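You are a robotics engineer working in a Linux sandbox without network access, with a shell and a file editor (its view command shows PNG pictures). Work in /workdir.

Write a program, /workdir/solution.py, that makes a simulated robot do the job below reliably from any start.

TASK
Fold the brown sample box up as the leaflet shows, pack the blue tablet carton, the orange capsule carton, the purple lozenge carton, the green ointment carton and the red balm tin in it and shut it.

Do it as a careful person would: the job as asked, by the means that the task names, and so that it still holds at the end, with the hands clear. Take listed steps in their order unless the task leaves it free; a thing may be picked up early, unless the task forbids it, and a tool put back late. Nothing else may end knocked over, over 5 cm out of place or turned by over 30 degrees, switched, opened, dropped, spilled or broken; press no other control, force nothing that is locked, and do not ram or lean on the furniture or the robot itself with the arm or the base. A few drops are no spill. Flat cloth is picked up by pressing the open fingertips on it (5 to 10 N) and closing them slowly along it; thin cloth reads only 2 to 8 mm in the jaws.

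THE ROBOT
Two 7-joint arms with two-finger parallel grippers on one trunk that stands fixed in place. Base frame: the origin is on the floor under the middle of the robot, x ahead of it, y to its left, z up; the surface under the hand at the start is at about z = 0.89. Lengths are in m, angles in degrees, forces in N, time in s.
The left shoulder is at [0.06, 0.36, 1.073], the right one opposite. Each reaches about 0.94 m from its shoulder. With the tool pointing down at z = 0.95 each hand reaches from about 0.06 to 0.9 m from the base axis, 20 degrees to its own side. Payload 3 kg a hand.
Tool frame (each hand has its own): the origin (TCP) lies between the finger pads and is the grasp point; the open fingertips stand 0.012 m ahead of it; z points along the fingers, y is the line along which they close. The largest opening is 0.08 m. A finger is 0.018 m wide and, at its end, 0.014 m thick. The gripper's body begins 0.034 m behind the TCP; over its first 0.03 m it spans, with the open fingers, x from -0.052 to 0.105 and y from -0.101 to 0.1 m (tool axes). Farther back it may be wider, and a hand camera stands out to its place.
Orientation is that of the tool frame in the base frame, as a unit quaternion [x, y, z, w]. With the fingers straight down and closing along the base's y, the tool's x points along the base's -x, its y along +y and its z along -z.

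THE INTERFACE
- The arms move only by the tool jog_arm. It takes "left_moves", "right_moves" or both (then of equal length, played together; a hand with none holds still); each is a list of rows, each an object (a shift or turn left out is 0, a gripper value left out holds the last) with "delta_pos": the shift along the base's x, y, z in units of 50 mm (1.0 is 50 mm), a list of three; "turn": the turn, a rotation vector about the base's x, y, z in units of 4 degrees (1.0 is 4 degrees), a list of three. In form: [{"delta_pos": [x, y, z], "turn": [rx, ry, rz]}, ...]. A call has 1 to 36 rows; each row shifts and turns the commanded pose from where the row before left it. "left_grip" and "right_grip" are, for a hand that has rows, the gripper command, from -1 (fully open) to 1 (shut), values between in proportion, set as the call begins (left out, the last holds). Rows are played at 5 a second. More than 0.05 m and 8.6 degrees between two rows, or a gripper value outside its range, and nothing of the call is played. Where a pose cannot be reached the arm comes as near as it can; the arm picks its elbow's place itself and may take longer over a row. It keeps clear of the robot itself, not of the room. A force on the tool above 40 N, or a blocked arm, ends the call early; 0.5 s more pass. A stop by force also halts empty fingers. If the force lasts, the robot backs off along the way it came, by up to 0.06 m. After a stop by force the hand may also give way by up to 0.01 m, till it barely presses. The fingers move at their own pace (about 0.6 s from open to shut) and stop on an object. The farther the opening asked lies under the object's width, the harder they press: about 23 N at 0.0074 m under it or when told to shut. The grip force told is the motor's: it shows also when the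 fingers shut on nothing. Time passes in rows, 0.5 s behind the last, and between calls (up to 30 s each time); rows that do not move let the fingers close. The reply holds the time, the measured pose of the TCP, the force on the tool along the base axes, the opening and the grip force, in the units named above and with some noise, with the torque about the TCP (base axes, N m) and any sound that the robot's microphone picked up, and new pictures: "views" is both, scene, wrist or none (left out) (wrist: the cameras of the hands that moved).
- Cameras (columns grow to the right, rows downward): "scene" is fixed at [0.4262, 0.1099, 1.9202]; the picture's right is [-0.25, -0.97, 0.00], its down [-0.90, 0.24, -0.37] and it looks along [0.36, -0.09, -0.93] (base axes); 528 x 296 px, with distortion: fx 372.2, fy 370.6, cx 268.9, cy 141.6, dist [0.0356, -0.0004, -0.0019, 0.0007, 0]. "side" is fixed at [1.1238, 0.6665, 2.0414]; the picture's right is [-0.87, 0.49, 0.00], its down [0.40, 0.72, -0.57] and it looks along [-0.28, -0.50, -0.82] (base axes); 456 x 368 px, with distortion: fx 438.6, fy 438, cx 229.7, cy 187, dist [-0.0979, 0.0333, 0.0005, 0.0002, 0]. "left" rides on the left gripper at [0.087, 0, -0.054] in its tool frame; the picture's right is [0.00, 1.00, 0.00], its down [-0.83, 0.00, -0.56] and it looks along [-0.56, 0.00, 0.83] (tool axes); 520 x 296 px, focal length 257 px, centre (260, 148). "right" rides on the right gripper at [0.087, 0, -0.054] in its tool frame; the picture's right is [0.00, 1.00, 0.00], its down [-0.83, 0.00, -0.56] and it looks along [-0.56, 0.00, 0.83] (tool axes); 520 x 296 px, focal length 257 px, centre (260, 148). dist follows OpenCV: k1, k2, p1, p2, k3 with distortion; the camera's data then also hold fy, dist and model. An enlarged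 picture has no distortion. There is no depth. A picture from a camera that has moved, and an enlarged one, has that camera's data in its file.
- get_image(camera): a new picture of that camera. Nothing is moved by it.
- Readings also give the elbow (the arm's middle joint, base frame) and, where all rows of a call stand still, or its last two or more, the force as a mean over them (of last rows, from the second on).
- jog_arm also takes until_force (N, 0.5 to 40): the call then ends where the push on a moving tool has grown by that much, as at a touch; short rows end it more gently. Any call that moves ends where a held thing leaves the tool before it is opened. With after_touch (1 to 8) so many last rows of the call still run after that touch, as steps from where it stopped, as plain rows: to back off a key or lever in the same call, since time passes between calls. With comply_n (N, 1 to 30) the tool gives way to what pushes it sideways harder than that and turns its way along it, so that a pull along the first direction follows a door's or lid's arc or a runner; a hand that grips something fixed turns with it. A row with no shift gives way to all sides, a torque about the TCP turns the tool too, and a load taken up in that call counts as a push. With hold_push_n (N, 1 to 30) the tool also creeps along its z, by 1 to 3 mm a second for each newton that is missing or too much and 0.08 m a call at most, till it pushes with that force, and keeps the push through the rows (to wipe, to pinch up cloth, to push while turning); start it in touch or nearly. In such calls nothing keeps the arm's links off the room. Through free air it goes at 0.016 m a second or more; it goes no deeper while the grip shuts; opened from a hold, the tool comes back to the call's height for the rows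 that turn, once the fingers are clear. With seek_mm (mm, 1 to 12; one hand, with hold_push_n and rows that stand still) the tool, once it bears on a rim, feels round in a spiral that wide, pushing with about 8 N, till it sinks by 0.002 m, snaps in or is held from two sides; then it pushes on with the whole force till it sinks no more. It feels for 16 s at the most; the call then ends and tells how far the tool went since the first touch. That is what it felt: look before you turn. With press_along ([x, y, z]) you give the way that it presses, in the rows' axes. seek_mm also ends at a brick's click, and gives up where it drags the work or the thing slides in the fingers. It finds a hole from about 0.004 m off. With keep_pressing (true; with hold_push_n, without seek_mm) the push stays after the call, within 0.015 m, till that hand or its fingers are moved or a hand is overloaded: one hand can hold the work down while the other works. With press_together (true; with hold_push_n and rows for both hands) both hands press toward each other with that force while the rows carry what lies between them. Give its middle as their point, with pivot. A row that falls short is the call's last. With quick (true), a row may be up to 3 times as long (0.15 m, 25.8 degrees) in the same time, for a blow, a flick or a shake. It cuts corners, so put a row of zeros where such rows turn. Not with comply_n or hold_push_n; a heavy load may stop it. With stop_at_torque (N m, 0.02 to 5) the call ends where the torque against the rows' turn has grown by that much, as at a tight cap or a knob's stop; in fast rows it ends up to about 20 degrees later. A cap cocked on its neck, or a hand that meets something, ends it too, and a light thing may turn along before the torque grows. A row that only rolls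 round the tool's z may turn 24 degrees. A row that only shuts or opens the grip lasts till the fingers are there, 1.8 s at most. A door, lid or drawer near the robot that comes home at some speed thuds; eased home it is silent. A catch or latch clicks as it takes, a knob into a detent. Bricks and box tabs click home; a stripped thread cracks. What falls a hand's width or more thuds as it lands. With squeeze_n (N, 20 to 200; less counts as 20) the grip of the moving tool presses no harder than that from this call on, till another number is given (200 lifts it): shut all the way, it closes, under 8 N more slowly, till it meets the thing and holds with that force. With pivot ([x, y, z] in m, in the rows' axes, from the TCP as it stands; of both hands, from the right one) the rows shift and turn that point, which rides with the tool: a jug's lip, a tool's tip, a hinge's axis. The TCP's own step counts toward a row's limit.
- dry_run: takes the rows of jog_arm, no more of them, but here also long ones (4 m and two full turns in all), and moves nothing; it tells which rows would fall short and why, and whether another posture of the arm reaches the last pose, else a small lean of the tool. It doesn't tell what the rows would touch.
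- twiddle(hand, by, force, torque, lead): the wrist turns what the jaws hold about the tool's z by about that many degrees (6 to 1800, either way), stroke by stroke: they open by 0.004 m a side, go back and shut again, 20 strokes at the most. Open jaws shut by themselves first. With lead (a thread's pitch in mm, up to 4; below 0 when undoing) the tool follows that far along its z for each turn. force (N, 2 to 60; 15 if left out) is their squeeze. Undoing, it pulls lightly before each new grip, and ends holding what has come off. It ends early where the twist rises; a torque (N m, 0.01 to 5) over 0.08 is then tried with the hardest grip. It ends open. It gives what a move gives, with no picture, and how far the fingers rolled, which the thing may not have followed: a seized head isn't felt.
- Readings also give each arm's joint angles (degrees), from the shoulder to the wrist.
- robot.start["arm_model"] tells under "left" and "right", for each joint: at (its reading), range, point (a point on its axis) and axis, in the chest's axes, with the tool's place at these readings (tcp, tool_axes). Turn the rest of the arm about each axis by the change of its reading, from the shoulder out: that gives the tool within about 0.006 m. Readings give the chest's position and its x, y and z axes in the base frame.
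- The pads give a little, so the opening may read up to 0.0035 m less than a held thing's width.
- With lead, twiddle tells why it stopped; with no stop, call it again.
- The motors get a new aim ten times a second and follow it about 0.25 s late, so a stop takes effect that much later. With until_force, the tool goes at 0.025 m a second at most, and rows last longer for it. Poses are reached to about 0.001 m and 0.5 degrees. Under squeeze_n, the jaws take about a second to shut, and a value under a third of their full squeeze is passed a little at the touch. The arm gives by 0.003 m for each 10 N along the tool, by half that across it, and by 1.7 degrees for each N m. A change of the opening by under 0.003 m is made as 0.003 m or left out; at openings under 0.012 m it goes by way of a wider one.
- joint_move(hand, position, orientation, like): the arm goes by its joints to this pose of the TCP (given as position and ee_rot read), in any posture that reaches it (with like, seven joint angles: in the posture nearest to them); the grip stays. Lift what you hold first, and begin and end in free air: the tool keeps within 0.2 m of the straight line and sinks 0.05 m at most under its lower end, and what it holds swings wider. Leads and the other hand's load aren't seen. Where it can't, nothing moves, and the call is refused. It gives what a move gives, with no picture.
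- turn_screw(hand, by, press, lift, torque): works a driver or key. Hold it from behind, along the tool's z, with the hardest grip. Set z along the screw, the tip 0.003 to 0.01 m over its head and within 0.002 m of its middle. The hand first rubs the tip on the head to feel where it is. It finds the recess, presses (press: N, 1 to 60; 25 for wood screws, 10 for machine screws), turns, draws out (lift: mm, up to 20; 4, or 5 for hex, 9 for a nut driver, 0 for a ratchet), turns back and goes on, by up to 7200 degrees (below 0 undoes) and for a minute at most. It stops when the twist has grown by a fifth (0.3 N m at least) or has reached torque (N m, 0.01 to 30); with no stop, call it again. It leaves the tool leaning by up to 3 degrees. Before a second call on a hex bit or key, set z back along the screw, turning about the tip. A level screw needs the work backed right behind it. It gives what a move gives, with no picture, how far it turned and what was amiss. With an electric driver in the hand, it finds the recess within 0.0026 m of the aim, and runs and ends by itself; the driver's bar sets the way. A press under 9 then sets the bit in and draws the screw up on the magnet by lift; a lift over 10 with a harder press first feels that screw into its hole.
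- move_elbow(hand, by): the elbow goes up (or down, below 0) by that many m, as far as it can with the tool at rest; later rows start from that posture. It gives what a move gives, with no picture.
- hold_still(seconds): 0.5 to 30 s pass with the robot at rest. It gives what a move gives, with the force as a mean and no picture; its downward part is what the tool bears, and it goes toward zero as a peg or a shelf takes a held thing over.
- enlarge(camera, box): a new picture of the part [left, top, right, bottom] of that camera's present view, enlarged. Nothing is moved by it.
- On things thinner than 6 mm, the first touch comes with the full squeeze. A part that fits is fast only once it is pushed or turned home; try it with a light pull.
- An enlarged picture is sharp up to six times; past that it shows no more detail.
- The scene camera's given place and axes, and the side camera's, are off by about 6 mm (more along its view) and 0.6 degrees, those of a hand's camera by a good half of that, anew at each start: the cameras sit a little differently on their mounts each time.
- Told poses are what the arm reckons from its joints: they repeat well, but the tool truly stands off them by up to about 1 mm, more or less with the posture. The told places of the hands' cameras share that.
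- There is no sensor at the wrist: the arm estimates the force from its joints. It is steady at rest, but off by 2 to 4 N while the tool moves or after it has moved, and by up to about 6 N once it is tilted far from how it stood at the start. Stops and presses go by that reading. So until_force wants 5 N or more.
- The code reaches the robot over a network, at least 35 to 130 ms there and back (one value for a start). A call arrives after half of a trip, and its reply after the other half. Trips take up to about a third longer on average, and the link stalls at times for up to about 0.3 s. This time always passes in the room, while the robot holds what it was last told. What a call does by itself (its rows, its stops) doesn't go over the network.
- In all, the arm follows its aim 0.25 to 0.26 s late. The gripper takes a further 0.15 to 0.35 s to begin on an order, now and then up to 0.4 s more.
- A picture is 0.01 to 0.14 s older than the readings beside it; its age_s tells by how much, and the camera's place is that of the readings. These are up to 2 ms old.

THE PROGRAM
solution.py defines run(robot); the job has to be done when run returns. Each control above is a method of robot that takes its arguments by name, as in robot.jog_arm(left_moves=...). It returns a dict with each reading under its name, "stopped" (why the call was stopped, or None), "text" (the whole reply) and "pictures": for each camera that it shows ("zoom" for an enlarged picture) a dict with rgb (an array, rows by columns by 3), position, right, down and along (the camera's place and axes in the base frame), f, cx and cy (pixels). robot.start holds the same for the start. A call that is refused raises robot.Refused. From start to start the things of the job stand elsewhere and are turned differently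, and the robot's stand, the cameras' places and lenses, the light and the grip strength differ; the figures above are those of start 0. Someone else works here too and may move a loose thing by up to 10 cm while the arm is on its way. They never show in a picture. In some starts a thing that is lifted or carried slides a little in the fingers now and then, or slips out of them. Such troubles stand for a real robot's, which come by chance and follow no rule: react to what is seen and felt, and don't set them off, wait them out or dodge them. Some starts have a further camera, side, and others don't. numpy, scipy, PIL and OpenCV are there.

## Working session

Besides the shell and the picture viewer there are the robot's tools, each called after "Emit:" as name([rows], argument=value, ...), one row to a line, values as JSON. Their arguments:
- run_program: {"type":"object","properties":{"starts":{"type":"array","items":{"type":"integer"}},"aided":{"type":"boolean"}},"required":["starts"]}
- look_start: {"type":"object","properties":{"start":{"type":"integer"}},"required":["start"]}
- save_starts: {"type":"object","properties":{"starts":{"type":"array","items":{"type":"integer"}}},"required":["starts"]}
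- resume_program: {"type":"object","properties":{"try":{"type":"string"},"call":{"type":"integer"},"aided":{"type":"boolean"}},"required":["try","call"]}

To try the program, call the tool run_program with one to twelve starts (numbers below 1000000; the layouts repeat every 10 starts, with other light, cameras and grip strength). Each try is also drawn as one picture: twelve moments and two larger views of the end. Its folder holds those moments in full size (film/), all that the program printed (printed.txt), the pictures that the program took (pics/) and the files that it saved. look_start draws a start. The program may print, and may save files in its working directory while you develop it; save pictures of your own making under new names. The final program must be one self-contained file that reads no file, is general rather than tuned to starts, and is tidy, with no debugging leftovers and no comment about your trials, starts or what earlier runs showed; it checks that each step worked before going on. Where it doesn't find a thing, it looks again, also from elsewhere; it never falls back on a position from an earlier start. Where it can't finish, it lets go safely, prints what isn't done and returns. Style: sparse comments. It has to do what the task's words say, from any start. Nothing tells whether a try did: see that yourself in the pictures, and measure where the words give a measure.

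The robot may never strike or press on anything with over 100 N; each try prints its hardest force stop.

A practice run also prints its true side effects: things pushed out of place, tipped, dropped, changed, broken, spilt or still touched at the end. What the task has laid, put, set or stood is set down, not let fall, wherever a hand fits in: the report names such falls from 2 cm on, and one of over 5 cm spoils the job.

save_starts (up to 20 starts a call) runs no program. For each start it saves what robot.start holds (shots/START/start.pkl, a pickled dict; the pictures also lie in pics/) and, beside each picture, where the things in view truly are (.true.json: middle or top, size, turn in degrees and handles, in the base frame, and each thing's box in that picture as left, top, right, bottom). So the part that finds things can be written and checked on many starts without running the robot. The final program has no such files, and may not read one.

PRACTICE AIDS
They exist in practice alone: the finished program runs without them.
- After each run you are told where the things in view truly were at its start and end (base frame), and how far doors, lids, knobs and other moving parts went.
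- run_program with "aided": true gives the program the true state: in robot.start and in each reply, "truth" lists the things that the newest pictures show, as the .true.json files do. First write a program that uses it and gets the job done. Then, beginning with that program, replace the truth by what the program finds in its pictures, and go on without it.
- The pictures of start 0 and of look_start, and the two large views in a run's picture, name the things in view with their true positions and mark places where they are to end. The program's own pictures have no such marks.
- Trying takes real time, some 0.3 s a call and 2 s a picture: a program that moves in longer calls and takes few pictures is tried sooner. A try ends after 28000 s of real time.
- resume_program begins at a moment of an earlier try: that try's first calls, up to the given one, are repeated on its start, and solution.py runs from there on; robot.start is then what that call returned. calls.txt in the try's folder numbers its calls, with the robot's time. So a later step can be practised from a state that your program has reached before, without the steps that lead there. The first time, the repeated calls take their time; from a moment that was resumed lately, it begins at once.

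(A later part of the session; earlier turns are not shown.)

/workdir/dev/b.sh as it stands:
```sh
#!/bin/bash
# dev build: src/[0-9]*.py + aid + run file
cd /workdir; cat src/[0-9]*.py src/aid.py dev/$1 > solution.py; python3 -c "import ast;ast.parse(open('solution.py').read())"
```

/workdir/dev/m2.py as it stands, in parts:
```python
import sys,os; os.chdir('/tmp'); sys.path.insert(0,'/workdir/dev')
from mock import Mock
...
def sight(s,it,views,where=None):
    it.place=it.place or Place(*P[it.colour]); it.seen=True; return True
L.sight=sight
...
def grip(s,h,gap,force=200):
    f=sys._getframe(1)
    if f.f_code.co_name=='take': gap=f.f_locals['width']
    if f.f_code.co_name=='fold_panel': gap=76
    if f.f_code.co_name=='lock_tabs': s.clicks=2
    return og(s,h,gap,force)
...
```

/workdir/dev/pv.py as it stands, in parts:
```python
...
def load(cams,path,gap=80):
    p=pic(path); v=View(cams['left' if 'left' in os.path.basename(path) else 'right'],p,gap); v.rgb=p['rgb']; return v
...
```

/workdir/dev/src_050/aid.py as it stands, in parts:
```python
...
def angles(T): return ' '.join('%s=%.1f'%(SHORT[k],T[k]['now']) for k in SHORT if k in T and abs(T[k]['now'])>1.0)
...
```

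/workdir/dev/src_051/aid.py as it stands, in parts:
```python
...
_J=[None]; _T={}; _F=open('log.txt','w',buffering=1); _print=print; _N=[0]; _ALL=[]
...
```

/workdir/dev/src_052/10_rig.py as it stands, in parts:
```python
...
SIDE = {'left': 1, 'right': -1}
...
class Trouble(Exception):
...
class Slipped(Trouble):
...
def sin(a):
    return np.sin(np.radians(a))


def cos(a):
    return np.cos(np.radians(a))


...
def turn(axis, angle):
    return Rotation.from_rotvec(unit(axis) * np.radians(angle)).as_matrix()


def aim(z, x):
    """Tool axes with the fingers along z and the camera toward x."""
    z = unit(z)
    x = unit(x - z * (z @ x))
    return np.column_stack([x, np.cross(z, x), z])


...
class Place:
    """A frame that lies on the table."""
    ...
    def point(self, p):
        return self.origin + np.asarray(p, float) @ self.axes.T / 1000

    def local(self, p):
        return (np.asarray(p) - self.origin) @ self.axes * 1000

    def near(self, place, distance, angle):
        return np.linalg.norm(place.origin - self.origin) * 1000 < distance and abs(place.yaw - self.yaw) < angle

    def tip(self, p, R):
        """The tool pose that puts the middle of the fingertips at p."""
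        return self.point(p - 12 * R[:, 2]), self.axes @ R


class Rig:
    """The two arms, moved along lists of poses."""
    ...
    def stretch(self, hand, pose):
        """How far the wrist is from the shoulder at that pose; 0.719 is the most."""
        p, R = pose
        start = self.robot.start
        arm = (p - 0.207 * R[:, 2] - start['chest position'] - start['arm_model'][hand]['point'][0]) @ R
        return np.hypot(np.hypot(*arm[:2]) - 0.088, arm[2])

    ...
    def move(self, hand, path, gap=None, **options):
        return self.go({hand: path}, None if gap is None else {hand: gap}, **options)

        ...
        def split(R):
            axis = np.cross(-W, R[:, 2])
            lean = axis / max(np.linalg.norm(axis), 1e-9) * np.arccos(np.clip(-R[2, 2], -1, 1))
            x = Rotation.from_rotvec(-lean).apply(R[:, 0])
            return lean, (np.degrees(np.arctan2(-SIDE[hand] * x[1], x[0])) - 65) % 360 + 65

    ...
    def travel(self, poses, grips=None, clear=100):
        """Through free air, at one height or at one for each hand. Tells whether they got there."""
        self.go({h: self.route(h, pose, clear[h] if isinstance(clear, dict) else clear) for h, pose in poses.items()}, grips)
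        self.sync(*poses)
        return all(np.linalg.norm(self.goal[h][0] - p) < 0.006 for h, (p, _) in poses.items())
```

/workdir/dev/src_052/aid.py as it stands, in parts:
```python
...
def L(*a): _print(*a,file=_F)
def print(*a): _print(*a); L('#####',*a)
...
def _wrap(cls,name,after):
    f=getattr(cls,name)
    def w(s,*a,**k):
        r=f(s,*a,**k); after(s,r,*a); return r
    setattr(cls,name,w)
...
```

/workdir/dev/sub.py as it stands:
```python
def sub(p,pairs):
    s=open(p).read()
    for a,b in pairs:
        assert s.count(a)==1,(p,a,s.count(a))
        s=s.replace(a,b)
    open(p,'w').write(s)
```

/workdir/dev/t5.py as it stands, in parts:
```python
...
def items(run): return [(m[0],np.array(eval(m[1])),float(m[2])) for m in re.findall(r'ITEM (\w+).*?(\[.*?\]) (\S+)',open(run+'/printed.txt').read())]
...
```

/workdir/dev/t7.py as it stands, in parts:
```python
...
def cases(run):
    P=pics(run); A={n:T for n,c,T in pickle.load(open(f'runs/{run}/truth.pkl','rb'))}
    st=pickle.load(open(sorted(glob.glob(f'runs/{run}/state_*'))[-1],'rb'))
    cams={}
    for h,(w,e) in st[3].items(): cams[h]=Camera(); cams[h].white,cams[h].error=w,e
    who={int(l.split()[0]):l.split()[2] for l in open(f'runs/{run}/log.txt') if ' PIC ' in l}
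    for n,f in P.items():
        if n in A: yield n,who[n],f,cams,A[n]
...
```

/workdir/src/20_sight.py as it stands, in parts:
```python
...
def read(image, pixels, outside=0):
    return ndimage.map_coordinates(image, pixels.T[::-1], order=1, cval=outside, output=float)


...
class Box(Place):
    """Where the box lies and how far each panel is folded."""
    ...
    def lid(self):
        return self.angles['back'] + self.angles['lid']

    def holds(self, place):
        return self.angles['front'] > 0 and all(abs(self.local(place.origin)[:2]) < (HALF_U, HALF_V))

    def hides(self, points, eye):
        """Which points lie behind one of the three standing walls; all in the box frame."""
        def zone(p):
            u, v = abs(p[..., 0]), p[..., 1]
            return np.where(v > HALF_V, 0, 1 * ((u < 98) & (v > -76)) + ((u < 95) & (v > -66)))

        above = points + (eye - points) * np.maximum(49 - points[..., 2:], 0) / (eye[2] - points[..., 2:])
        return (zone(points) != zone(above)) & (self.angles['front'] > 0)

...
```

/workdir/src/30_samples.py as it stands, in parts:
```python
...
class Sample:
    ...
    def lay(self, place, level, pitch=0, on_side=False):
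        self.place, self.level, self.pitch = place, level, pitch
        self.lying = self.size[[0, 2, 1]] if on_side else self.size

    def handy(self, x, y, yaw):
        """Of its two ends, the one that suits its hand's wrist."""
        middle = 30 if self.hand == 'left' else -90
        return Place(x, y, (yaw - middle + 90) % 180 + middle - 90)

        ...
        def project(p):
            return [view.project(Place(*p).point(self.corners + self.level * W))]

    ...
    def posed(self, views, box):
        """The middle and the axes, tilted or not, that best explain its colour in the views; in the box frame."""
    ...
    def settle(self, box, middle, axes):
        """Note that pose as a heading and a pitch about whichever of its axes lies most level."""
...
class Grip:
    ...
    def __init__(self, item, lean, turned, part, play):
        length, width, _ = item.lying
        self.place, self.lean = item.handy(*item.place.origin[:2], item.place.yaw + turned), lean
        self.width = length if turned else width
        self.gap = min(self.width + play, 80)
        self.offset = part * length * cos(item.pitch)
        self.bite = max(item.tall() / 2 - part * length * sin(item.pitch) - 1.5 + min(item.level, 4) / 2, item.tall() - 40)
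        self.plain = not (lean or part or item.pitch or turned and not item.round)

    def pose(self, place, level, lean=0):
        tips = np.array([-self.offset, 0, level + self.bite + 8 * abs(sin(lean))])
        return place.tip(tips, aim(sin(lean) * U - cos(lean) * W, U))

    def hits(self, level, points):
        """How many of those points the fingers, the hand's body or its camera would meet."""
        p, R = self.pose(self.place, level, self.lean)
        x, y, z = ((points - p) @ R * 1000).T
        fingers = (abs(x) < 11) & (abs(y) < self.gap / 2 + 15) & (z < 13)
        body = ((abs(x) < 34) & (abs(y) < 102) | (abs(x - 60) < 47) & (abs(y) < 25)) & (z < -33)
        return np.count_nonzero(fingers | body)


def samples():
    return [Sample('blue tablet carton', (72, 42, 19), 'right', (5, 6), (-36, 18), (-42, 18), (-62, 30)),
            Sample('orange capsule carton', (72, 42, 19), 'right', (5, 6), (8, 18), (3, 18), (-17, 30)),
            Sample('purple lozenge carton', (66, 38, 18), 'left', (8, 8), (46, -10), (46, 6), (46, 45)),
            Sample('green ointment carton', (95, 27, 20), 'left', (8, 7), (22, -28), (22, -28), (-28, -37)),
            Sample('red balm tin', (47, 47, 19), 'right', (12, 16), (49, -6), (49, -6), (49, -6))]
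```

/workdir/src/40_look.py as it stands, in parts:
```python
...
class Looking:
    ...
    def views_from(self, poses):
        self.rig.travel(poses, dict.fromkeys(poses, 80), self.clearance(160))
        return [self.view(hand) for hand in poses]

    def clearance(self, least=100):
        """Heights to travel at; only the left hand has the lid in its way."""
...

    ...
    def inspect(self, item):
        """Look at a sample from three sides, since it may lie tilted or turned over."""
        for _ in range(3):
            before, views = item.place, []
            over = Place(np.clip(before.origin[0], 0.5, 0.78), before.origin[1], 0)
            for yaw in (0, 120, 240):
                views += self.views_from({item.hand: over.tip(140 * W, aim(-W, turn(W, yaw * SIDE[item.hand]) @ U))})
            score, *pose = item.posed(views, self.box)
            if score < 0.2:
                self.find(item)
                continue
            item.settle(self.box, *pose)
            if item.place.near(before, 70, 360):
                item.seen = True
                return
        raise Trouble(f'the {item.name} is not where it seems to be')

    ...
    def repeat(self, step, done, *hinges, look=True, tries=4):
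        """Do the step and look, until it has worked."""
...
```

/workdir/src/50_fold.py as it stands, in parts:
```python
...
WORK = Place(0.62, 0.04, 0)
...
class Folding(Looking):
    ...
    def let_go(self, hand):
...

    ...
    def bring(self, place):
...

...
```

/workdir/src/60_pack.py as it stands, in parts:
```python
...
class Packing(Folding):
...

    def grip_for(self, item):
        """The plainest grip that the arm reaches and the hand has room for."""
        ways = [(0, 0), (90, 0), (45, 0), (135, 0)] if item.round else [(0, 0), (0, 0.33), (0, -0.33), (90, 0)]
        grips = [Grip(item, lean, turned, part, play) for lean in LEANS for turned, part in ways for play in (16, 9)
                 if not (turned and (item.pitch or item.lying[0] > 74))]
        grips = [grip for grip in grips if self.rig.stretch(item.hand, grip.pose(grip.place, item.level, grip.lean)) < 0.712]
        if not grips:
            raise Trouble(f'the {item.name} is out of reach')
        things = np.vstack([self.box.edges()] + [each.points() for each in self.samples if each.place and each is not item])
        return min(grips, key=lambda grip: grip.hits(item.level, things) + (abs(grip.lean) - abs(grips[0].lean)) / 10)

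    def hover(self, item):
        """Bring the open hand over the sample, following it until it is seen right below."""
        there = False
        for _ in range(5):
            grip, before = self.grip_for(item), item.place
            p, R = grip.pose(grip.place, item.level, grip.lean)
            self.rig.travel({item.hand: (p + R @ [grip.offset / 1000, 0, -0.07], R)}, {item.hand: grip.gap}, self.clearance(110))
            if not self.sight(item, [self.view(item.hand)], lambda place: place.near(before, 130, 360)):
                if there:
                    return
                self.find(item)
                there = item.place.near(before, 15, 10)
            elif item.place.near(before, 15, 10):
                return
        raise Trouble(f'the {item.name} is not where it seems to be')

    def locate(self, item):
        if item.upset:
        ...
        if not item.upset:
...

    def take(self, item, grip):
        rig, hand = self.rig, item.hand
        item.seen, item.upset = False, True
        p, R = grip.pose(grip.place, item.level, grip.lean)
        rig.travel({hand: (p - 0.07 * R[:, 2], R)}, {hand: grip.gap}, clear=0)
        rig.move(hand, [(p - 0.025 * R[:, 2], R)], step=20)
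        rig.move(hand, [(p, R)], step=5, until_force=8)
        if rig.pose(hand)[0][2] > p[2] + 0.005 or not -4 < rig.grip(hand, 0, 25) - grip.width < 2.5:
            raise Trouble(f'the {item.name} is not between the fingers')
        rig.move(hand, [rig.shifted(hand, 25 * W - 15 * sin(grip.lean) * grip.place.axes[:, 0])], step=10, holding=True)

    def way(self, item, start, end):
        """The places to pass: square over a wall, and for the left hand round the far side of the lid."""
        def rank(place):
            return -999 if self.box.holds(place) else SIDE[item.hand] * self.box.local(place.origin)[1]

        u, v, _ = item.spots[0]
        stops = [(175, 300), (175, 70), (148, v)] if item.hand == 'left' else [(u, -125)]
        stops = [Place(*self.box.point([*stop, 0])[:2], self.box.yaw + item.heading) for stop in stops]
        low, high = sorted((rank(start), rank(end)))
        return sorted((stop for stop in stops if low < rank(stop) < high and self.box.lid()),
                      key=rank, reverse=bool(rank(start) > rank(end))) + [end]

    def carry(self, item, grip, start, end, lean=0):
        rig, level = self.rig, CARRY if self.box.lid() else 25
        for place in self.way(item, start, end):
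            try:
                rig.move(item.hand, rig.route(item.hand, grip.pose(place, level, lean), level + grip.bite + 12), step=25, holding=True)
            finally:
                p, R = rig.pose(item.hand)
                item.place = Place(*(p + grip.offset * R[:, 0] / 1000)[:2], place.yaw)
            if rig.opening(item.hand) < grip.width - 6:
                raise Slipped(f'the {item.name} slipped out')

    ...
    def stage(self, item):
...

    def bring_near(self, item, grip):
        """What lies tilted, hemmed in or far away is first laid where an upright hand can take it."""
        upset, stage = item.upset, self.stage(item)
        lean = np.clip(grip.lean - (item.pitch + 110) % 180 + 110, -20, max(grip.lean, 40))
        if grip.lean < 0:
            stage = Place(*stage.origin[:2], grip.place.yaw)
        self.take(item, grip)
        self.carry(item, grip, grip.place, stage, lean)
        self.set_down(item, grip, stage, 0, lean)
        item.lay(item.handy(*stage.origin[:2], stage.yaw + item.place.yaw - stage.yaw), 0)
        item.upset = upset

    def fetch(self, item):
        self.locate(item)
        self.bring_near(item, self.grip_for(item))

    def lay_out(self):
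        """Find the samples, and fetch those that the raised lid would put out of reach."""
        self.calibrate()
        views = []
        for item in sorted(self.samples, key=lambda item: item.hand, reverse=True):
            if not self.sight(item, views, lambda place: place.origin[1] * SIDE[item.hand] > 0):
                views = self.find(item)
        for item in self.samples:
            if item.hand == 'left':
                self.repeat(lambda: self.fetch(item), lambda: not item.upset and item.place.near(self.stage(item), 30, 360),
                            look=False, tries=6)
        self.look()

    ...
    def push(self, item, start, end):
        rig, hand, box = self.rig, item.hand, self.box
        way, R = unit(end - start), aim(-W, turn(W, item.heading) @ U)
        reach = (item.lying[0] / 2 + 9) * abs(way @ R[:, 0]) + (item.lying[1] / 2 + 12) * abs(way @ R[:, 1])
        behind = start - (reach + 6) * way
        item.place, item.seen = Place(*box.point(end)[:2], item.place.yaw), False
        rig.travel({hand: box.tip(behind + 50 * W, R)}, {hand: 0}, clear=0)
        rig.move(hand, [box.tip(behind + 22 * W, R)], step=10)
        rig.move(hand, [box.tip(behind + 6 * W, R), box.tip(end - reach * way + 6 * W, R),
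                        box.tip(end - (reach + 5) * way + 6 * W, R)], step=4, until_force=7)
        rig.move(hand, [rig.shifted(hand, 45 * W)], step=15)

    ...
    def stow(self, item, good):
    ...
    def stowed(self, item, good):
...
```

```bash
cd /workdir && cat > /tmp/e.py <<'EOF'
import sys; sys.path.insert(0,'/workdir/dev')
from sub import sub
sub('src/20_sight.py',[
("""    def holds(self, place):
        return self.angles['front'] > 0 and all(""","""    def walled(self):
        return self.angles['front'] > 0

    def holds(self, place):
        return self.walled() and all("""),
("(zone(points) != zone(above)) & (self.angles['front'] > 0)","(zone(points) != zone(above)) & self.walled()"),
])
sub('src/30_samples.py',[
("""    def pose(self, place, level, lean=0):
        tips = np.array([-self.offset, 0, level + self.bite + 8 * abs(sin(lean))])
        return place.tip(tips, aim(sin(lean) * U - cos(lean) * W, U))

    def hits(self, level, points):
        \"\"\"How many of those points the fingers, the hand's body or its camera would meet.\"\"\"
        p, R = self.pose(self.place, level, self.lean)
""","""    def pose(self, place, level, lean=0):
        tips = np.array([-self.offset, 0, level + self.bite + 8 * abs(sin(lean))])
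        return place.tip(tips, aim(sin(lean) * U - cos(lean) * W, U))

    def short(self, by):
        \"\"\"The pose that many mm short of taking the sample.\"\"\"
        p, R = self.pose(self.place, self.level, self.lean)
        return p - R[:, 2] * by / 1000, R

    def hits(self, points, short):
        \"\"\"How many of those points the fingers, the hand's body or its camera would meet.\"\"\"
        p, R = self.short(short)
"""),
("""        self.place, self.lean = item.handy(*item.place.origin[:2], item.place.yaw + turned), lean
""","""        self.place, self.level, self.lean = item.handy(*item.place.origin[:2], item.place.yaw + turned), item.level, lean
"""),
])
sub('src/40_look.py',[
("""            over = Place(np.clip(before.origin[0], 0.5, 0.78), before.origin[1], 0)
            for yaw in (0, 120, 240):
                views += self.views_from({item.hand: over.tip(140 * W, aim(-W, turn(W, yaw * SIDE[item.hand]) @ U))})
""","""            over = Place(np.clip(before.origin[0], 0.5, 0.78), before.origin[1], 0)
            height = self.clearance(215)[item.hand] - 75
            for yaw in (0, 120, 240):
                views += self.views_from({item.hand: over.tip(height * W, aim(-W, turn(W, yaw * SIDE[item.hand]) @ U))})
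"""),
])
sub('src/60_pack.py',[
("def grip_for(self, item):","def grip_for(self, item, short=0):"),
("self.rig.stretch(item.hand, grip.pose(grip.place, item.level, grip.lean)) < 0.712]","self.rig.stretch(item.hand, grip.short(0)) < 0.712]"),
("grip.hits(item.level, things)","grip.hits(things, short)"),
("""            grip, before = self.grip_for(item), item.place
            p, R = grip.pose(grip.place, item.level, grip.lean)
            self.rig.travel({item.hand: (p + R @ [grip.offset / 1000, 0, -0.07], R)}, {item.hand: grip.gap}, self.clearance(110))
""","""            grip, before = self.grip_for(item, 70), item.place
            self.rig.travel({item.hand: grip.short(70)}, {item.hand: grip.gap}, self.clearance(110))
"""),
("""        item.seen, item.upset = False, True
        p, R = grip.pose(grip.place, item.level, grip.lean)
        rig.travel({hand: (p - 0.07 * R[:, 2], R)}, {hand: grip.gap}, clear=0)
        rig.move(hand, [(p - 0.025 * R[:, 2], R)], step=20)
        rig.move(hand, [(p, R)], step=5, until_force=8)
        if rig.pose(hand)[0][2] > p[2] + 0.005 or""","""        item.seen, item.upset = False, True
        self.step_over(hand, grip.short(70), grip.gap)
        rig.move(hand, [grip.short(25)], step=20)
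        rig.move(hand, [grip.short(0)], step=5, until_force=8)
        if rig.pose(hand)[0][2] > grip.short(5)[0][2] or"""),
("""    def take(self, item, grip):
""","""    def step_over(self, hand, pose, gap):
        \"\"\"Straight there if the wrist has little to turn, else by way of a safe height.\"\"\"
        little = np.trace(pose[1].T @ self.rig.goal[hand][1]) > 1 + 2 * cos(25)
        self.rig.travel({hand: pose}, {hand: gap}, 0 if little else self.clearance(110))

    def take(self, item, grip):
"""),
("and self.box.lid()),","and self.box.walled()),"),
("CARRY if self.box.lid() else 25","CARRY if self.box.walled() else 25"),
("""        item.lay(item.handy(*stage.origin[:2], stage.yaw + item.place.yaw - stage.yaw), 0)
""",""),
("""        self.locate(item)
        self.bring_near(item, self.grip_for(item))

""","""        self.locate(item)
        if not self.staged(item):
            self.bring_near(item, self.grip_for(item))

    def staged(self, item):
        return item.seen and item.place.near(self.stage(item), 30, 360)

"""),
("""                self.repeat(lambda: self.fetch(item), lambda: not item.upset and item.place.near(self.stage(item), 30, 360),
                            look=False, tries=6)
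""","""                self.repeat(lambda: self.fetch(item), lambda: self.staged(item), look=False, tries=7)
"""),
("rig.travel({hand: box.tip(behind + 50 * W, R)}, {hand: 0}, clear=0)","self.step_over(hand, box.tip(behind + 50 * W, R), 0)"),
])
sub('src/aid.py',[
("_SC=[];","""def _posed(s,r,views,box):
    t=_T.get(s.name); sc,mid,ax=r
    L('   POSED',s.colour,'%.2f'%sc,mid.round(1),'x',ax[:,0].round(2),'z',ax[:,2].round(2),'TRUE',t and (box.local(t['centre']).round(1),round(t['yaw']-box.yaw),t['tilt']))
    _pickle.dump((_N[0],s.name,[*s.place.origin[:2],s.place.yaw],[*box.origin[:2],box.yaw],box.angles,{h:(c.white,c.error) for h,c in _J[0].cameras.items()},t),open('posed_%04d.pkl'%_N[0],'wb'))
_wrap(Sample,'posed',_posed)
_wrap(Sample,'settle',lambda s,r,*a:L('   LAID',s.colour,s.place.origin[:2].round(3),round(s.place.yaw),'level %.1f pitch %.0f'%(s.level,s.pitch),s.lying,'upset',s.upset))
_SC=[];"""),
])
EOF
python3 /tmp/e.py && python3 - <<'EOF'
import re
s=open('/workdir/dev/m2.py').read()
s=s.replace("gap=f.f_locals['width']","gap=f.f_locals['grip'].width").replace("it.seen=True; return True","it.seen=True; it.upset=False; return True")
open('/workdir/dev/m2.py','w').write(s)
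EOF
python3 dev/m2.py
```

```text
look 5 {}
look 65 {}
look 120 {'near side': 84}
look 140 {'near side': 84}
look 195 {'near side': 84, 'far side': 84}
look 257 {'near side': 84, 'near back ear': 85, 'far side': 84, 'far back ear': 85}
look 319 {'near side': 84, 'near front ear': 85, 'near back ear': 85, 'far side': 84, 'far front ear': 85, 'far back ear': 85}
look 384 {'front': 90, 'top': 90, 'inner': 90, 'near side': 84, 'near front ear': 85, 'near back ear': 85, 'far side': 84, 'far front ear': 85, 'far back ear': 85}
look 412 {'front': 90, 'top': 90, 'inner': 90, 'near side': 84, 'near front ear': 85, 'near back ear': 85, 'far side': 84, 'far front ear': 85, 'far back ear': 85}
look 448 {'front': 90, 'top': 90, 'inner': 90, 'back': 40, 'lid': 9, 'near side': 84, 'near front ear': 85, 'near back ear': 85, 'far side': 84, 'far front ear': 85, 'far back ear': 85}
look 483 {'front': 90, 'top': 90, 'inner': 90, 'back': 3, 'lid': 1, 'near side': 84, 'near front ear': 85, 'near back ear': 85, 'far side': 84, 'far front ear': 85, 'far back ear': 85}
look 544 {'front': 90, 'top': 90, 'inner': 90, 'back': 3, 'lid': 1, 'flap': 55, 'near side': 84, 'near front ear': 85, 'near back ear': 85, 'far side': 84, 'far front ear': 85, 'far back ear': 85}
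look 599 {'front': 90, 'top': 90, 'inner': 90, 'back': 3, 'lid': 1, 'flap': 55, 'near side': 84, 'near wing': 90, 'near front ear': 85, 'near back ear': 85, 'far side': 84, 'far front ear': 85, 'far back ear': 85}
look 653 {'front': 90, 'top': 90, 'inner': 90, 'back': 3, 'lid': 1, 'flap': 55, 'near side': 84, 'near wing': 90, 'near front ear': 85, 'near back ear': 85, 'far side': 84, 'far wing': 90, 'far front ear': 85, 'far back ear': 85}
look 697 {'front': 90, 'top': 90, 'inner': 90, 'back': 40, 'lid': 9, 'flap': 55, 'near side': 84, 'near wing': 90, 'near front ear': 85, 'near back ear': 85, 'far side': 84, 'far wing': 90, 'far front ear': 85, 'far back ear': 85}
look 770 {'front': 90, 'top': 90, 'inner': 90, 'back': 40, 'lid': 9, 'flap': 55, 'near side': 84, 'near wing': 90, 'near front ear': 85, 'near back ear': 85, 'far side': 84, 'far wing': 90, 'far front ear': 85, 'far back ear': 85}
look 824 {'front': 90, 'top': 90, 'inner': 90, 'back': 40, 'lid': 9, 'flap': 55, 'near side': 84, 'near wing': 90, 'near front ear': 85, 'near back ear': 85, 'far side': 84, 'far wing': 90, 'far front ear': 85, 'far back ear': 85}
look 885 {'front': 90, 'top': 90, 'inner': 90, 'back': 40, 'lid': 9, 'flap': 55, 'near side': 84, 'near wing': 90, 'near front ear': 85, 'near back ear': 85, 'far side': 84, 'far wing': 90, 'far front ear': 85, 'far back ear': 85}
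look 952 {'front': 90, 'top': 90, 'inner': 90, 'back': 40, 'lid': 9, 'flap': 55, 'near side': 84, 'near wing': 90, 'near front ear': 85, 'near back ear': 85, 'far side': 84, 'far wing': 90, 'far front ear': 85, 'far back ear': 85}
look 1011 {'front': 90, 'top': 90, 'inner': 90, 'back': 40, 'lid': 9, 'flap': 55, 'near side': 84, 'near wing': 90, 'near front ear': 85, 'near back ear': 85, 'far side': 84, 'far wing': 90, 'far front ear': 85, 'far back ear': 85}
look 1075 {'front': 90, 'top': 90, 'inner': 90, 'back': 88, 'lid': 92, 'flap': 88, 'near side': 84, 'near wing': 90, 'near front ear': 85, 'near back ear': 85, 'far side': 84, 'far wing': 90, 'far front ear': 85, 'far back ear': 85}
The box is folded, packed and shut.
1075.4000000000005
```

```bash
cd /workdir && ls runs | tail -12 && ls runs/052* | head -30; grep -h -i "slip\|fell\|fall" runs/052*/printed.txt | head -20
```

```text
051_start46
051_start47
052_start50
052_start51
052_start52
052_start53
052_start54
052_start55
052_start56
052_start57
052_start58
052_start59
runs/052_start50:
calls.txt
film
film.png
log.txt
pics
printed.txt
solution.py
state_0006.pkl
state_0035.pkl
state_0104.pkl
state_0114.pkl
state_0184.pkl
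state_0214.pkl
state_0240.pkl
state_0329.pkl
state_0344.pkl
state_0418.pkl
state_0462.pkl
state_0531.pkl
state_0600.pkl
state_0621.pkl
state_0645.pkl
state_0669.pkl
state_0694.pkl
state_0716.pkl
state_0734.pkl
state_0820.pkl
truth.pkl
```

```bash
cd /workdir && cat > dev/r6.py <<'EOF'
PROBE=False
_rng=[None]
def _R(s):
    if _rng[0] is None: _rng[0]=np.random.default_rng(int(abs(s.rig.robot.start['left_position'][0])*1e5))
    return _rng[0]
_carry=Packing.carry
def _c(s,item,grip,start,end,lean=0):
    n=getattr(item,'_drops',0)
    if n<1+(_R(s).random()<0.3) and s.box.holds(end) and not s.box.holds(start):
        item._drops=n+1; u,v,_=item.spots[0]; half=item.size[0]/2
        d=_R(s).uniform(-half-8,half+8)
        at=[96+d,v,0] if item.hand=='left' else [u,-71+d,0]
        spot=Place(*s.box.point(at)[:2],end.yaw+_R(s).uniform(-8,8))
        _carry(s,item,grip,start,spot)
        L('##### FORCED drop',item.name,np.round(at))
        s.rig.grip(item.hand,grip.width+16)
        item.place=Place(*(spot.origin[:2]+_R(s).normal(0,0.02,2)),spot.yaw)
        raise Slipped('forced')
    _carry(s,item,grip,start,end,lean)
Packing.carry=_c
def _pack(self):
    for good, item in itertools.product((self.in_place, self.clear_of_lid), self.samples):
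        self.bring(WORK)
        item.seen = False
        try:
            self.repeat(lambda: self.stow(item, good), lambda: self.stowed(item, good), tries=7 if good==self.in_place else 2)
            L('##### STOWED',item.name)
        except Trouble:
            print('GAVE UP',item.name,item.seen,self.box.holds(item.place))
Packing.pack=_pack
_wait=Rig.wait
def _w(s,seconds):
    f=_sys._getframe(1); j=_J[0]
    _wait(s,seconds)
    if f.f_code.co_name=='tuck_lid_in' and seconds==5 and not hasattr(j,'_ab'):
        j._ab=1; r=_R(j).random()
        if r<0.35: raise Trouble('FORCED abort of the lid')
        if r<0.7:
            cup,ahead=f.f_locals['cupping'],f.f_locals['ahead']
            s.move('right',[f.f_locals['pinning'](-6)],step=4); s.move('right',[ahead(-150,90)],step=12)
            s.move('left',[cup(a) for a in range(152,181,2)],step=3); _wait(s,10)
            j.box.angles.update(back=88, lid=92, flap=88)
            s.grip('left',80); j.let_go('left')
            raise Trouble('FORCED lid with flap outside')
Rig.wait=_w
EOF
dev/b.sh r6.py && cat > dev/t8.py <<'EOF'
exec(open('/workdir/dev/t7.py').read().split("if __name__")[0])
run='052_start50'
st=pickle.load(open(f'runs/{run}/state_0734.pkl','rb')); box=Box(*st[1],st[2])
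k=0
for n,who,f,cams,T in cases(run):
    if not who.startswith('hover') or n<600: continue
    v=load(cams,f,50)
    for it in samples():
        t=T.get(it.name)
        if not t: continue
        c=np.array(t['centre']); px=v.project(c[None])[0]
        if abs(px[0]-520)>100 or not 100<px[1]<400: continue
        it.place=Place(c[0]+0.02,c[1]-0.02,0); t0=time.time()
        sc,m,ax=it.posed([v],box); it.settle(box,m,ax)
        print(n,it.colour,'%.2f'%sc,m,box.local(c),ax[:,2],it.place.yaw,t['yaw'],it.level,it.pitch,it.upset,'%.1fs'%(time.time()-t0))
        k+=1
    if k>6: break
EOF
python3 dev/t8.py
```

```text
623 blue 0.42 [  31.43 -377.13   11.11] [  32.88 -379.28   13.  ] [-0.   -0.04  1.  ] -91.4907902949927 -91.0 1.6142899295902566 -0.0 False 0.9s
635 blue 0.38 [-43.72  22.5   10.18] [-42.39  19.67  12.  ] [0.01 0.02 1.  ] -90.60020526727688 -90.0 3 0.0 False 0.8s
647 orange 0.42 [ 105.86 -379.13   11.01] [ 107.88 -381.22   13.  ] [-0.02 -0.03  1.  ] -92.34210602382682 -91.0 1.5129536723864412 -0.0 False 0.8s
659 orange 0.56 [60.35 20.64 20.8 ] [42.61 16.73 12.  ] [ 0.15  0.27 -0.95] -100.68550212730894 -90.0 3 -17.042992584678803 True 0.8s
672 purple 0.36 [118.77 481.63   9.21] [118.3  478.78   9.  ] [-0.  0.  1.] -1.1421878513417312 179.0 0.21486613411321187 0.0 False 0.7s
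687 purple 0.28 [19.72 -2.27  9.96] [20.62  1.72 12.  ] [-0.02  0.01  1.  ] 86.71058877057078 -89.0 3 -0.0 False 0.6s
697 green 0.27 [119.22 392.3   16.89] [118.36 388.78  10.  ] [-0.01  0.76 -0.65] -3.52191752772427 179.0 4.0 -0.0 True 0.9s
```

Emit:
run_program(starts=[60,61,62,63,64,65,66,67,68,69], aided=true)

```text
start 60: the program ran to its end; ended at 1882 s after 1022 calls; force stops 5, the hardest at 47 N; side effects: none; picture: runs/053_start60/film.png
truly, at the start (base frame, m): brown sample box middle [0.694, -0.035, 0.891], turned 12.0 degrees; blue tablet carton middle [0.653, -0.338, 0.903], turned -91.0 degrees; brown sample box inside top [0.693, -0.033, 0.893], turned 12.0 degrees; orange capsule carton middle [0.728, -0.34, 0.903], turned -91.0 degrees; purple lozenge carton middle [0.944, 0.302, 0.903], turned -166.0 degrees; green ointment carton middle [0.965, 0.219, 0.904], turned -166.0 degrees; red balm tin middle [0.803, -0.341, 0.903], turned -91.0 degrees; steel sample tray middle [0.728, -0.34, 0.896], turned -91.0 degrees; brown sample box left front ear middle [0.597, -0.158, 0.891], turned to -0.0 degrees (shut 90.0, open 0.0); brown sample box lid middle [0.654, 0.151, 0.891], turned to -0.0 degrees (shut 90.0, open 0.0); brown sample box lid flap middle [0.635, 0.237, 0.891], turned to 0.0 degrees (shut 90.0, open 0.0); brown sample box left lid wing middle [0.546, 0.131, 0.891], turned to 0.0 degrees (shut 90.0, open 0.0); brown sample box inner wall middle [0.725, -0.183, 0.891], turned to -0.0 degrees (shut 90.0, open 0.0); brown sample box wall top middle [0.72, -0.157, 0.891], turned to -0.0 degrees (shut 90.0, open 0.0); brown sample box back wall middle [0.673, 0.06, 0.891], turned to -0.0 degrees (shut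 90.0, open 0.0); brown sample box right lid wing middle [0.76, 0.177, 0.891], turned to 0.0 degrees (shut 90.0, open 0.0)
truly, at the end (base frame, m): brown sample box middle [0.631, -0.023, 0.891], turned -4.0 degrees; blue tablet carton middle [0.569, 0.01, 0.902], turned -97.0 degrees; brown sample box inside top [0.631, -0.021, 0.893], turned -4.0 degrees; orange capsule carton middle [0.614, 0.011, 0.902], turned -97.0 degrees; purple lozenge carton middle [0.835, 0.613, 0.899], turned -168.0 degrees; green ointment carton middle [0.675, -0.063, 0.903], turned 177.0 degrees; red balm tin middle [0.677, -0.025, 0.902], turned 143.0 degrees; brown sample box wall top middle [0.626, -0.094, 0.938], turned to 92.4 degrees (shut 90.0, open 0.0); brown sample box lid flap middle [0.64, 0.101, 1.064], turned to 55.9 degrees (shut 90.0, open 0.0); brown sample box front wall middle [0.626, -0.097, 0.915], turned to 89.4 degrees (shut 90.0, open 0.0); brown sample box inner wall middle [0.626, -0.09, 0.915], turned to 86.7 degrees (shut 90.0, open 0.0); brown sample box right front ear middle [0.693, -0.098, 0.915], turned to 89.6 degrees (shut 90.0, open 0.0); brown sample box left front ear middle [0.559, -0.089, 0.915], turned to 89.6 degrees (shut 90.0, open 0.0); brown sample box lid middle [0.64, 0.103, 0.983], turned to 50.0 degrees (shut 90.0, open 0.0); brown sample box left lid wing middle [0.547, 0.093, 0.989], turned to 91.1 degrees (shut 90.0, open 0.0); brown sample box right lid wing middle [0.73, 0.08, 0.989], turned to 91.5 degrees (shut 90.0, open 0.0)
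truly, parts that move: brown sample box left front ear turns from 90 (shut) to 0 (open) degrees: -0 at the start, -8.4 to 144.2 on the way, 89.6 at the end; brown sample box lid turns from 90 (shut) to 0 (open) degrees: -0 at the start, -0.2 to 94.4 on the way, 50 at the end; brown sample box lid flap turns from 90 (shut) to 0 (open) degrees: 0 at the start, 0 to 95.8 on the way, 55.9 at the end; brown sample box left lid wing turns from 90 (shut) to 0 (open) degrees: 0 at the start, 0 to 152.8 on the way, 91.1 at the end; brown sample box inner wall turns from 90 (shut) to 0 (open) degrees: -0 at the start, -0 to 109.3 on the way, 86.7 at the end; brown sample box wall top turns from 90 (shut) to 0 (open) degrees: -0 at the start, -0.3 to 98.3 on the way, 92.4 at the end; brown sample box back wall turns from 90 (shut) to 0 (open) degrees: -0 at the start, -1.1 to 47.8 on the way, 47.5 at the end; brown sample box right lid wing turns from 90 (shut) to 0 (open) degrees: 0 at the start, 0 to 153.5 on the way, 91.5 at the end
Trying again: stopped in row 1 (right hand): the force on the tool passed its limit at 40 N (the readings are from after the stop); the commanded pose is now the measured one
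Trying again: forced
Trying again: forced
Trying again: stopped in row 3 (left hand): the held thing left the tool; the commanded pose is now the measured one
Trying again: the purple lozenge carton is not between the fingers
Trying again: the purple lozenge carton is not between the fingers
Trying again: the purple lozenge carton is not between the fingers
Trying again: the purple lozenge carton is not between the fingers
Trying again: the purple lozenge carton is not between the fingers
Trying again: the purple lozenge carton is not between the fingers
GAVE UP purple lozenge carton False False
Trying again: the green ointment carton is not between the fingers
Trying again: the green ointment carton is not between the fingers
Trying again: the green ointment carton is not between the fingers
Trying again: the green ointment carton is not between the fingers
Trying again: the green ointment carton is not between the fingers
Trying again: the green ointment carton is not between the fingers
Trying again: the green ointment carton is not between the fingers
GAVE UP green ointment carton False False
Trying again: forced
Trying again: the purple lozenge carton is not to be seen
Trying again: the purple lozenge carton is not between the fingers
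GAVE UP purple lozenge carton False False
Trying again: forced
Trying again: forced
GAVE UP green ointment carton False True
Trying again: stopped in row 34 (left hand): the force on the tool passed its limit at 46 N (the readings are from after the stop); the commanded pose is now the measured one
Trying again: stopped in row 30 (left hand): the force on the tool passed its limit at 47 N (the readings are from after the stop); the commanded pose is now the measured one
Trying again: stopped in row 31 (left hand): the force on the tool passed its limit at 43 N (the readings are from after the stop); the commanded pose is now the measured one
Trying again: stopped in row 30 (left hand): the force on the tool passed its limit at 42 N (the readings are from after the stop); the commanded pose is now the measured one
Stopped: it did not work in 4 tries. Not done: shutting the lid.

start 61: the program ran to its end; ended at 1798 s after 830 calls; force stops 0; side effects: none; picture: runs/053_start61/film.png
truly, at the start (base frame, m): brown sample box middle [0.668, 0.012, 0.891], turned 13.0 degrees; blue tablet carton middle [0.707, -0.325, 0.903], turned -88.0 degrees; brown sample box inside top [0.668, 0.013, 0.893], turned 13.0 degrees; orange capsule carton middle [0.782, -0.322, 0.903], turned -88.0 degrees; purple lozenge carton middle [0.915, 0.279, 0.903], turned -165.0 degrees; green ointment carton middle [0.937, 0.197, 0.904], turned -165.0 degrees; red balm tin middle [0.857, -0.319, 0.903], turned -88.0 degrees; brown sample box lid middle [0.626, 0.197, 0.891], turned to -0.0 degrees (shut 90.0, open 0.0); brown sample box lid flap middle [0.606, 0.283, 0.891], turned to 0.0 degrees (shut 90.0, open 0.0); brown sample box left lid wing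 middle [0.518, 0.175, 0.891], turned to 0.0 degrees (shut 90.0, open 0.0); brown sample box back wall middle [0.646, 0.107, 0.891], turned to -0.0 degrees (shut 90.0, open 0.0); brown sample box right lid wing middle [0.732, 0.225, 0.891], turned to 0.0 degrees (shut 90.0, open 0.0); brown sample box left back ear middle [0.53, 0.079, 0.891], turned to 0.0 degrees (shut 90.0, open 0.0); brown sample box right back ear middle [0.763, 0.133, 0.891], turned to 0.0 degrees (shut 90.0, open 0.0); brown sample box left side middle [0.551, -0.015, 0.891], turned to 0.0 degrees (shut 90.0, open 0.0); brown sample box right side middle [0.785, 0.039, 0.891], turned to 0.0 degrees (shut 90.0, open 0.0)
truly, at the end (base frame, m): brown sample box middle [0.696, 0.212, 0.923], turned 38.0 degrees; blue tablet carton middle [0.623, 0.2, 0.919], turned -51.0 degrees; brown sample box inside top [0.694, 0.214, 0.923], turned 38.0 degrees; orange capsule carton middle [0.659, 0.228, 0.919], turned -52.0 degrees; purple lozenge carton middle [0.697, 0.281, 0.909], turned -145.0 degrees; green ointment carton middle [0.625, 0.433, 0.928], turned -166.0 degrees; red balm tin middle [0.851, -0.319, 0.903], turned -86.0 degrees; brown sample box lid flap middle [0.534, 0.423, 0.908], turned to 44.9 degrees (shut 90.0, open 0.0); brown sample box left lid wing middle [0.51, 0.304, 0.911], turned to 92.2 degrees (shut 90.0, open 0.0); brown sample box left front ear middle [0.675, 0.128, 0.974], turned to 89.6 degrees (shut 90.0, open 0.0); brown sample box lid middle [0.584, 0.358, 0.893], turned to 1.0 degrees (shut 90.0, open 0.0); brown sample box wall top middle [0.723, 0.177, 0.995], turned to 87.9 degrees (shut 90.0, open 0.0); brown sample box front wall middle [0.731, 0.167,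 0.975], turned to 89.4 degrees (shut 90.0, open 0.0); brown sample box right lid wing middle [0.66, 0.419, 0.91], turned to 71.1 degrees (shut 90.0, open 0.0); brown sample box inner wall middle [0.727, 0.172, 0.973], turned to 91.2 degrees (shut 90.0, open 0.0); brown sample box left back ear middle [0.593, 0.23, 0.913], turned to 84.7 degrees (shut 90.0, open 0.0)
truly, parts that move: brown sample box lid turns from 90 (shut) to 0 (open) degrees: -0 at the start, -0.2 to 27.8 on the way, 1 at the end; brown sample box lid flap turns from 90 (shut) to 0 (open) degrees: 0 at the start, 0 to 96.7 on the way, 44.9 at the end; brown sample box left lid wing turns from 90 (shut) to 0 (open) degrees: 0 at the start, 0 to 154.7 on the way, 92.2 at the end; brown sample box back wall turns from 90 (shut) to 0 (open) degrees: -0 at the start, -1.3 to 40.2 on the way, 24.9 at the end; brown sample box right lid wing turns from 90 (shut) to 0 (open) degrees: 0 at the start, 0 to 156.7 on the way, 71.1 at the end; brown sample box left back ear turns from 90 (shut) to 0 (open) degrees: 0 at the start, -10 to 143.4 on the way, 84.7 at the end; brown sample box right back ear turns from 90 (shut) to 0 (open) degrees: 0 at the start, -6.1 to 143.1 on the way, 82.9 at the end; brown sample box left side turns from 90 (shut) to 0 (open) degrees: 0 at the start, 0 to 140.8 on the way, 89.3 at the end
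Trying again: stopped in row 7 (left hand): the held thing left the tool; the commanded pose is now the measured one
Trying again: the purple lozenge carton is not where it seems to be
Trying again: forced
Trying again: forced
Trying again: forced
Trying again: stopped in row 10 (left hand): the held thing left the tool; the commanded pose is now the measured one
Trying again: forced
Trying again: the box is not where it was
Trying again: the box is not where it was
Trying again: forced
GAVE UP green ointment carton True False
Trying again: stopped in row 3 (right hand): the held thing left the tool; the commanded pose is now the measured one
GAVE UP red balm tin False False
Trying again: the box is out of reach
Stopped: the box is not to be seen in any shape that I know. Not done: packing, shutting the lid.

start 62: the program ran to its end; ended at 2086 s after 893 calls; force stops 4, the hardest at 45 N; side effects: none; picture: runs/053_start62/film.png
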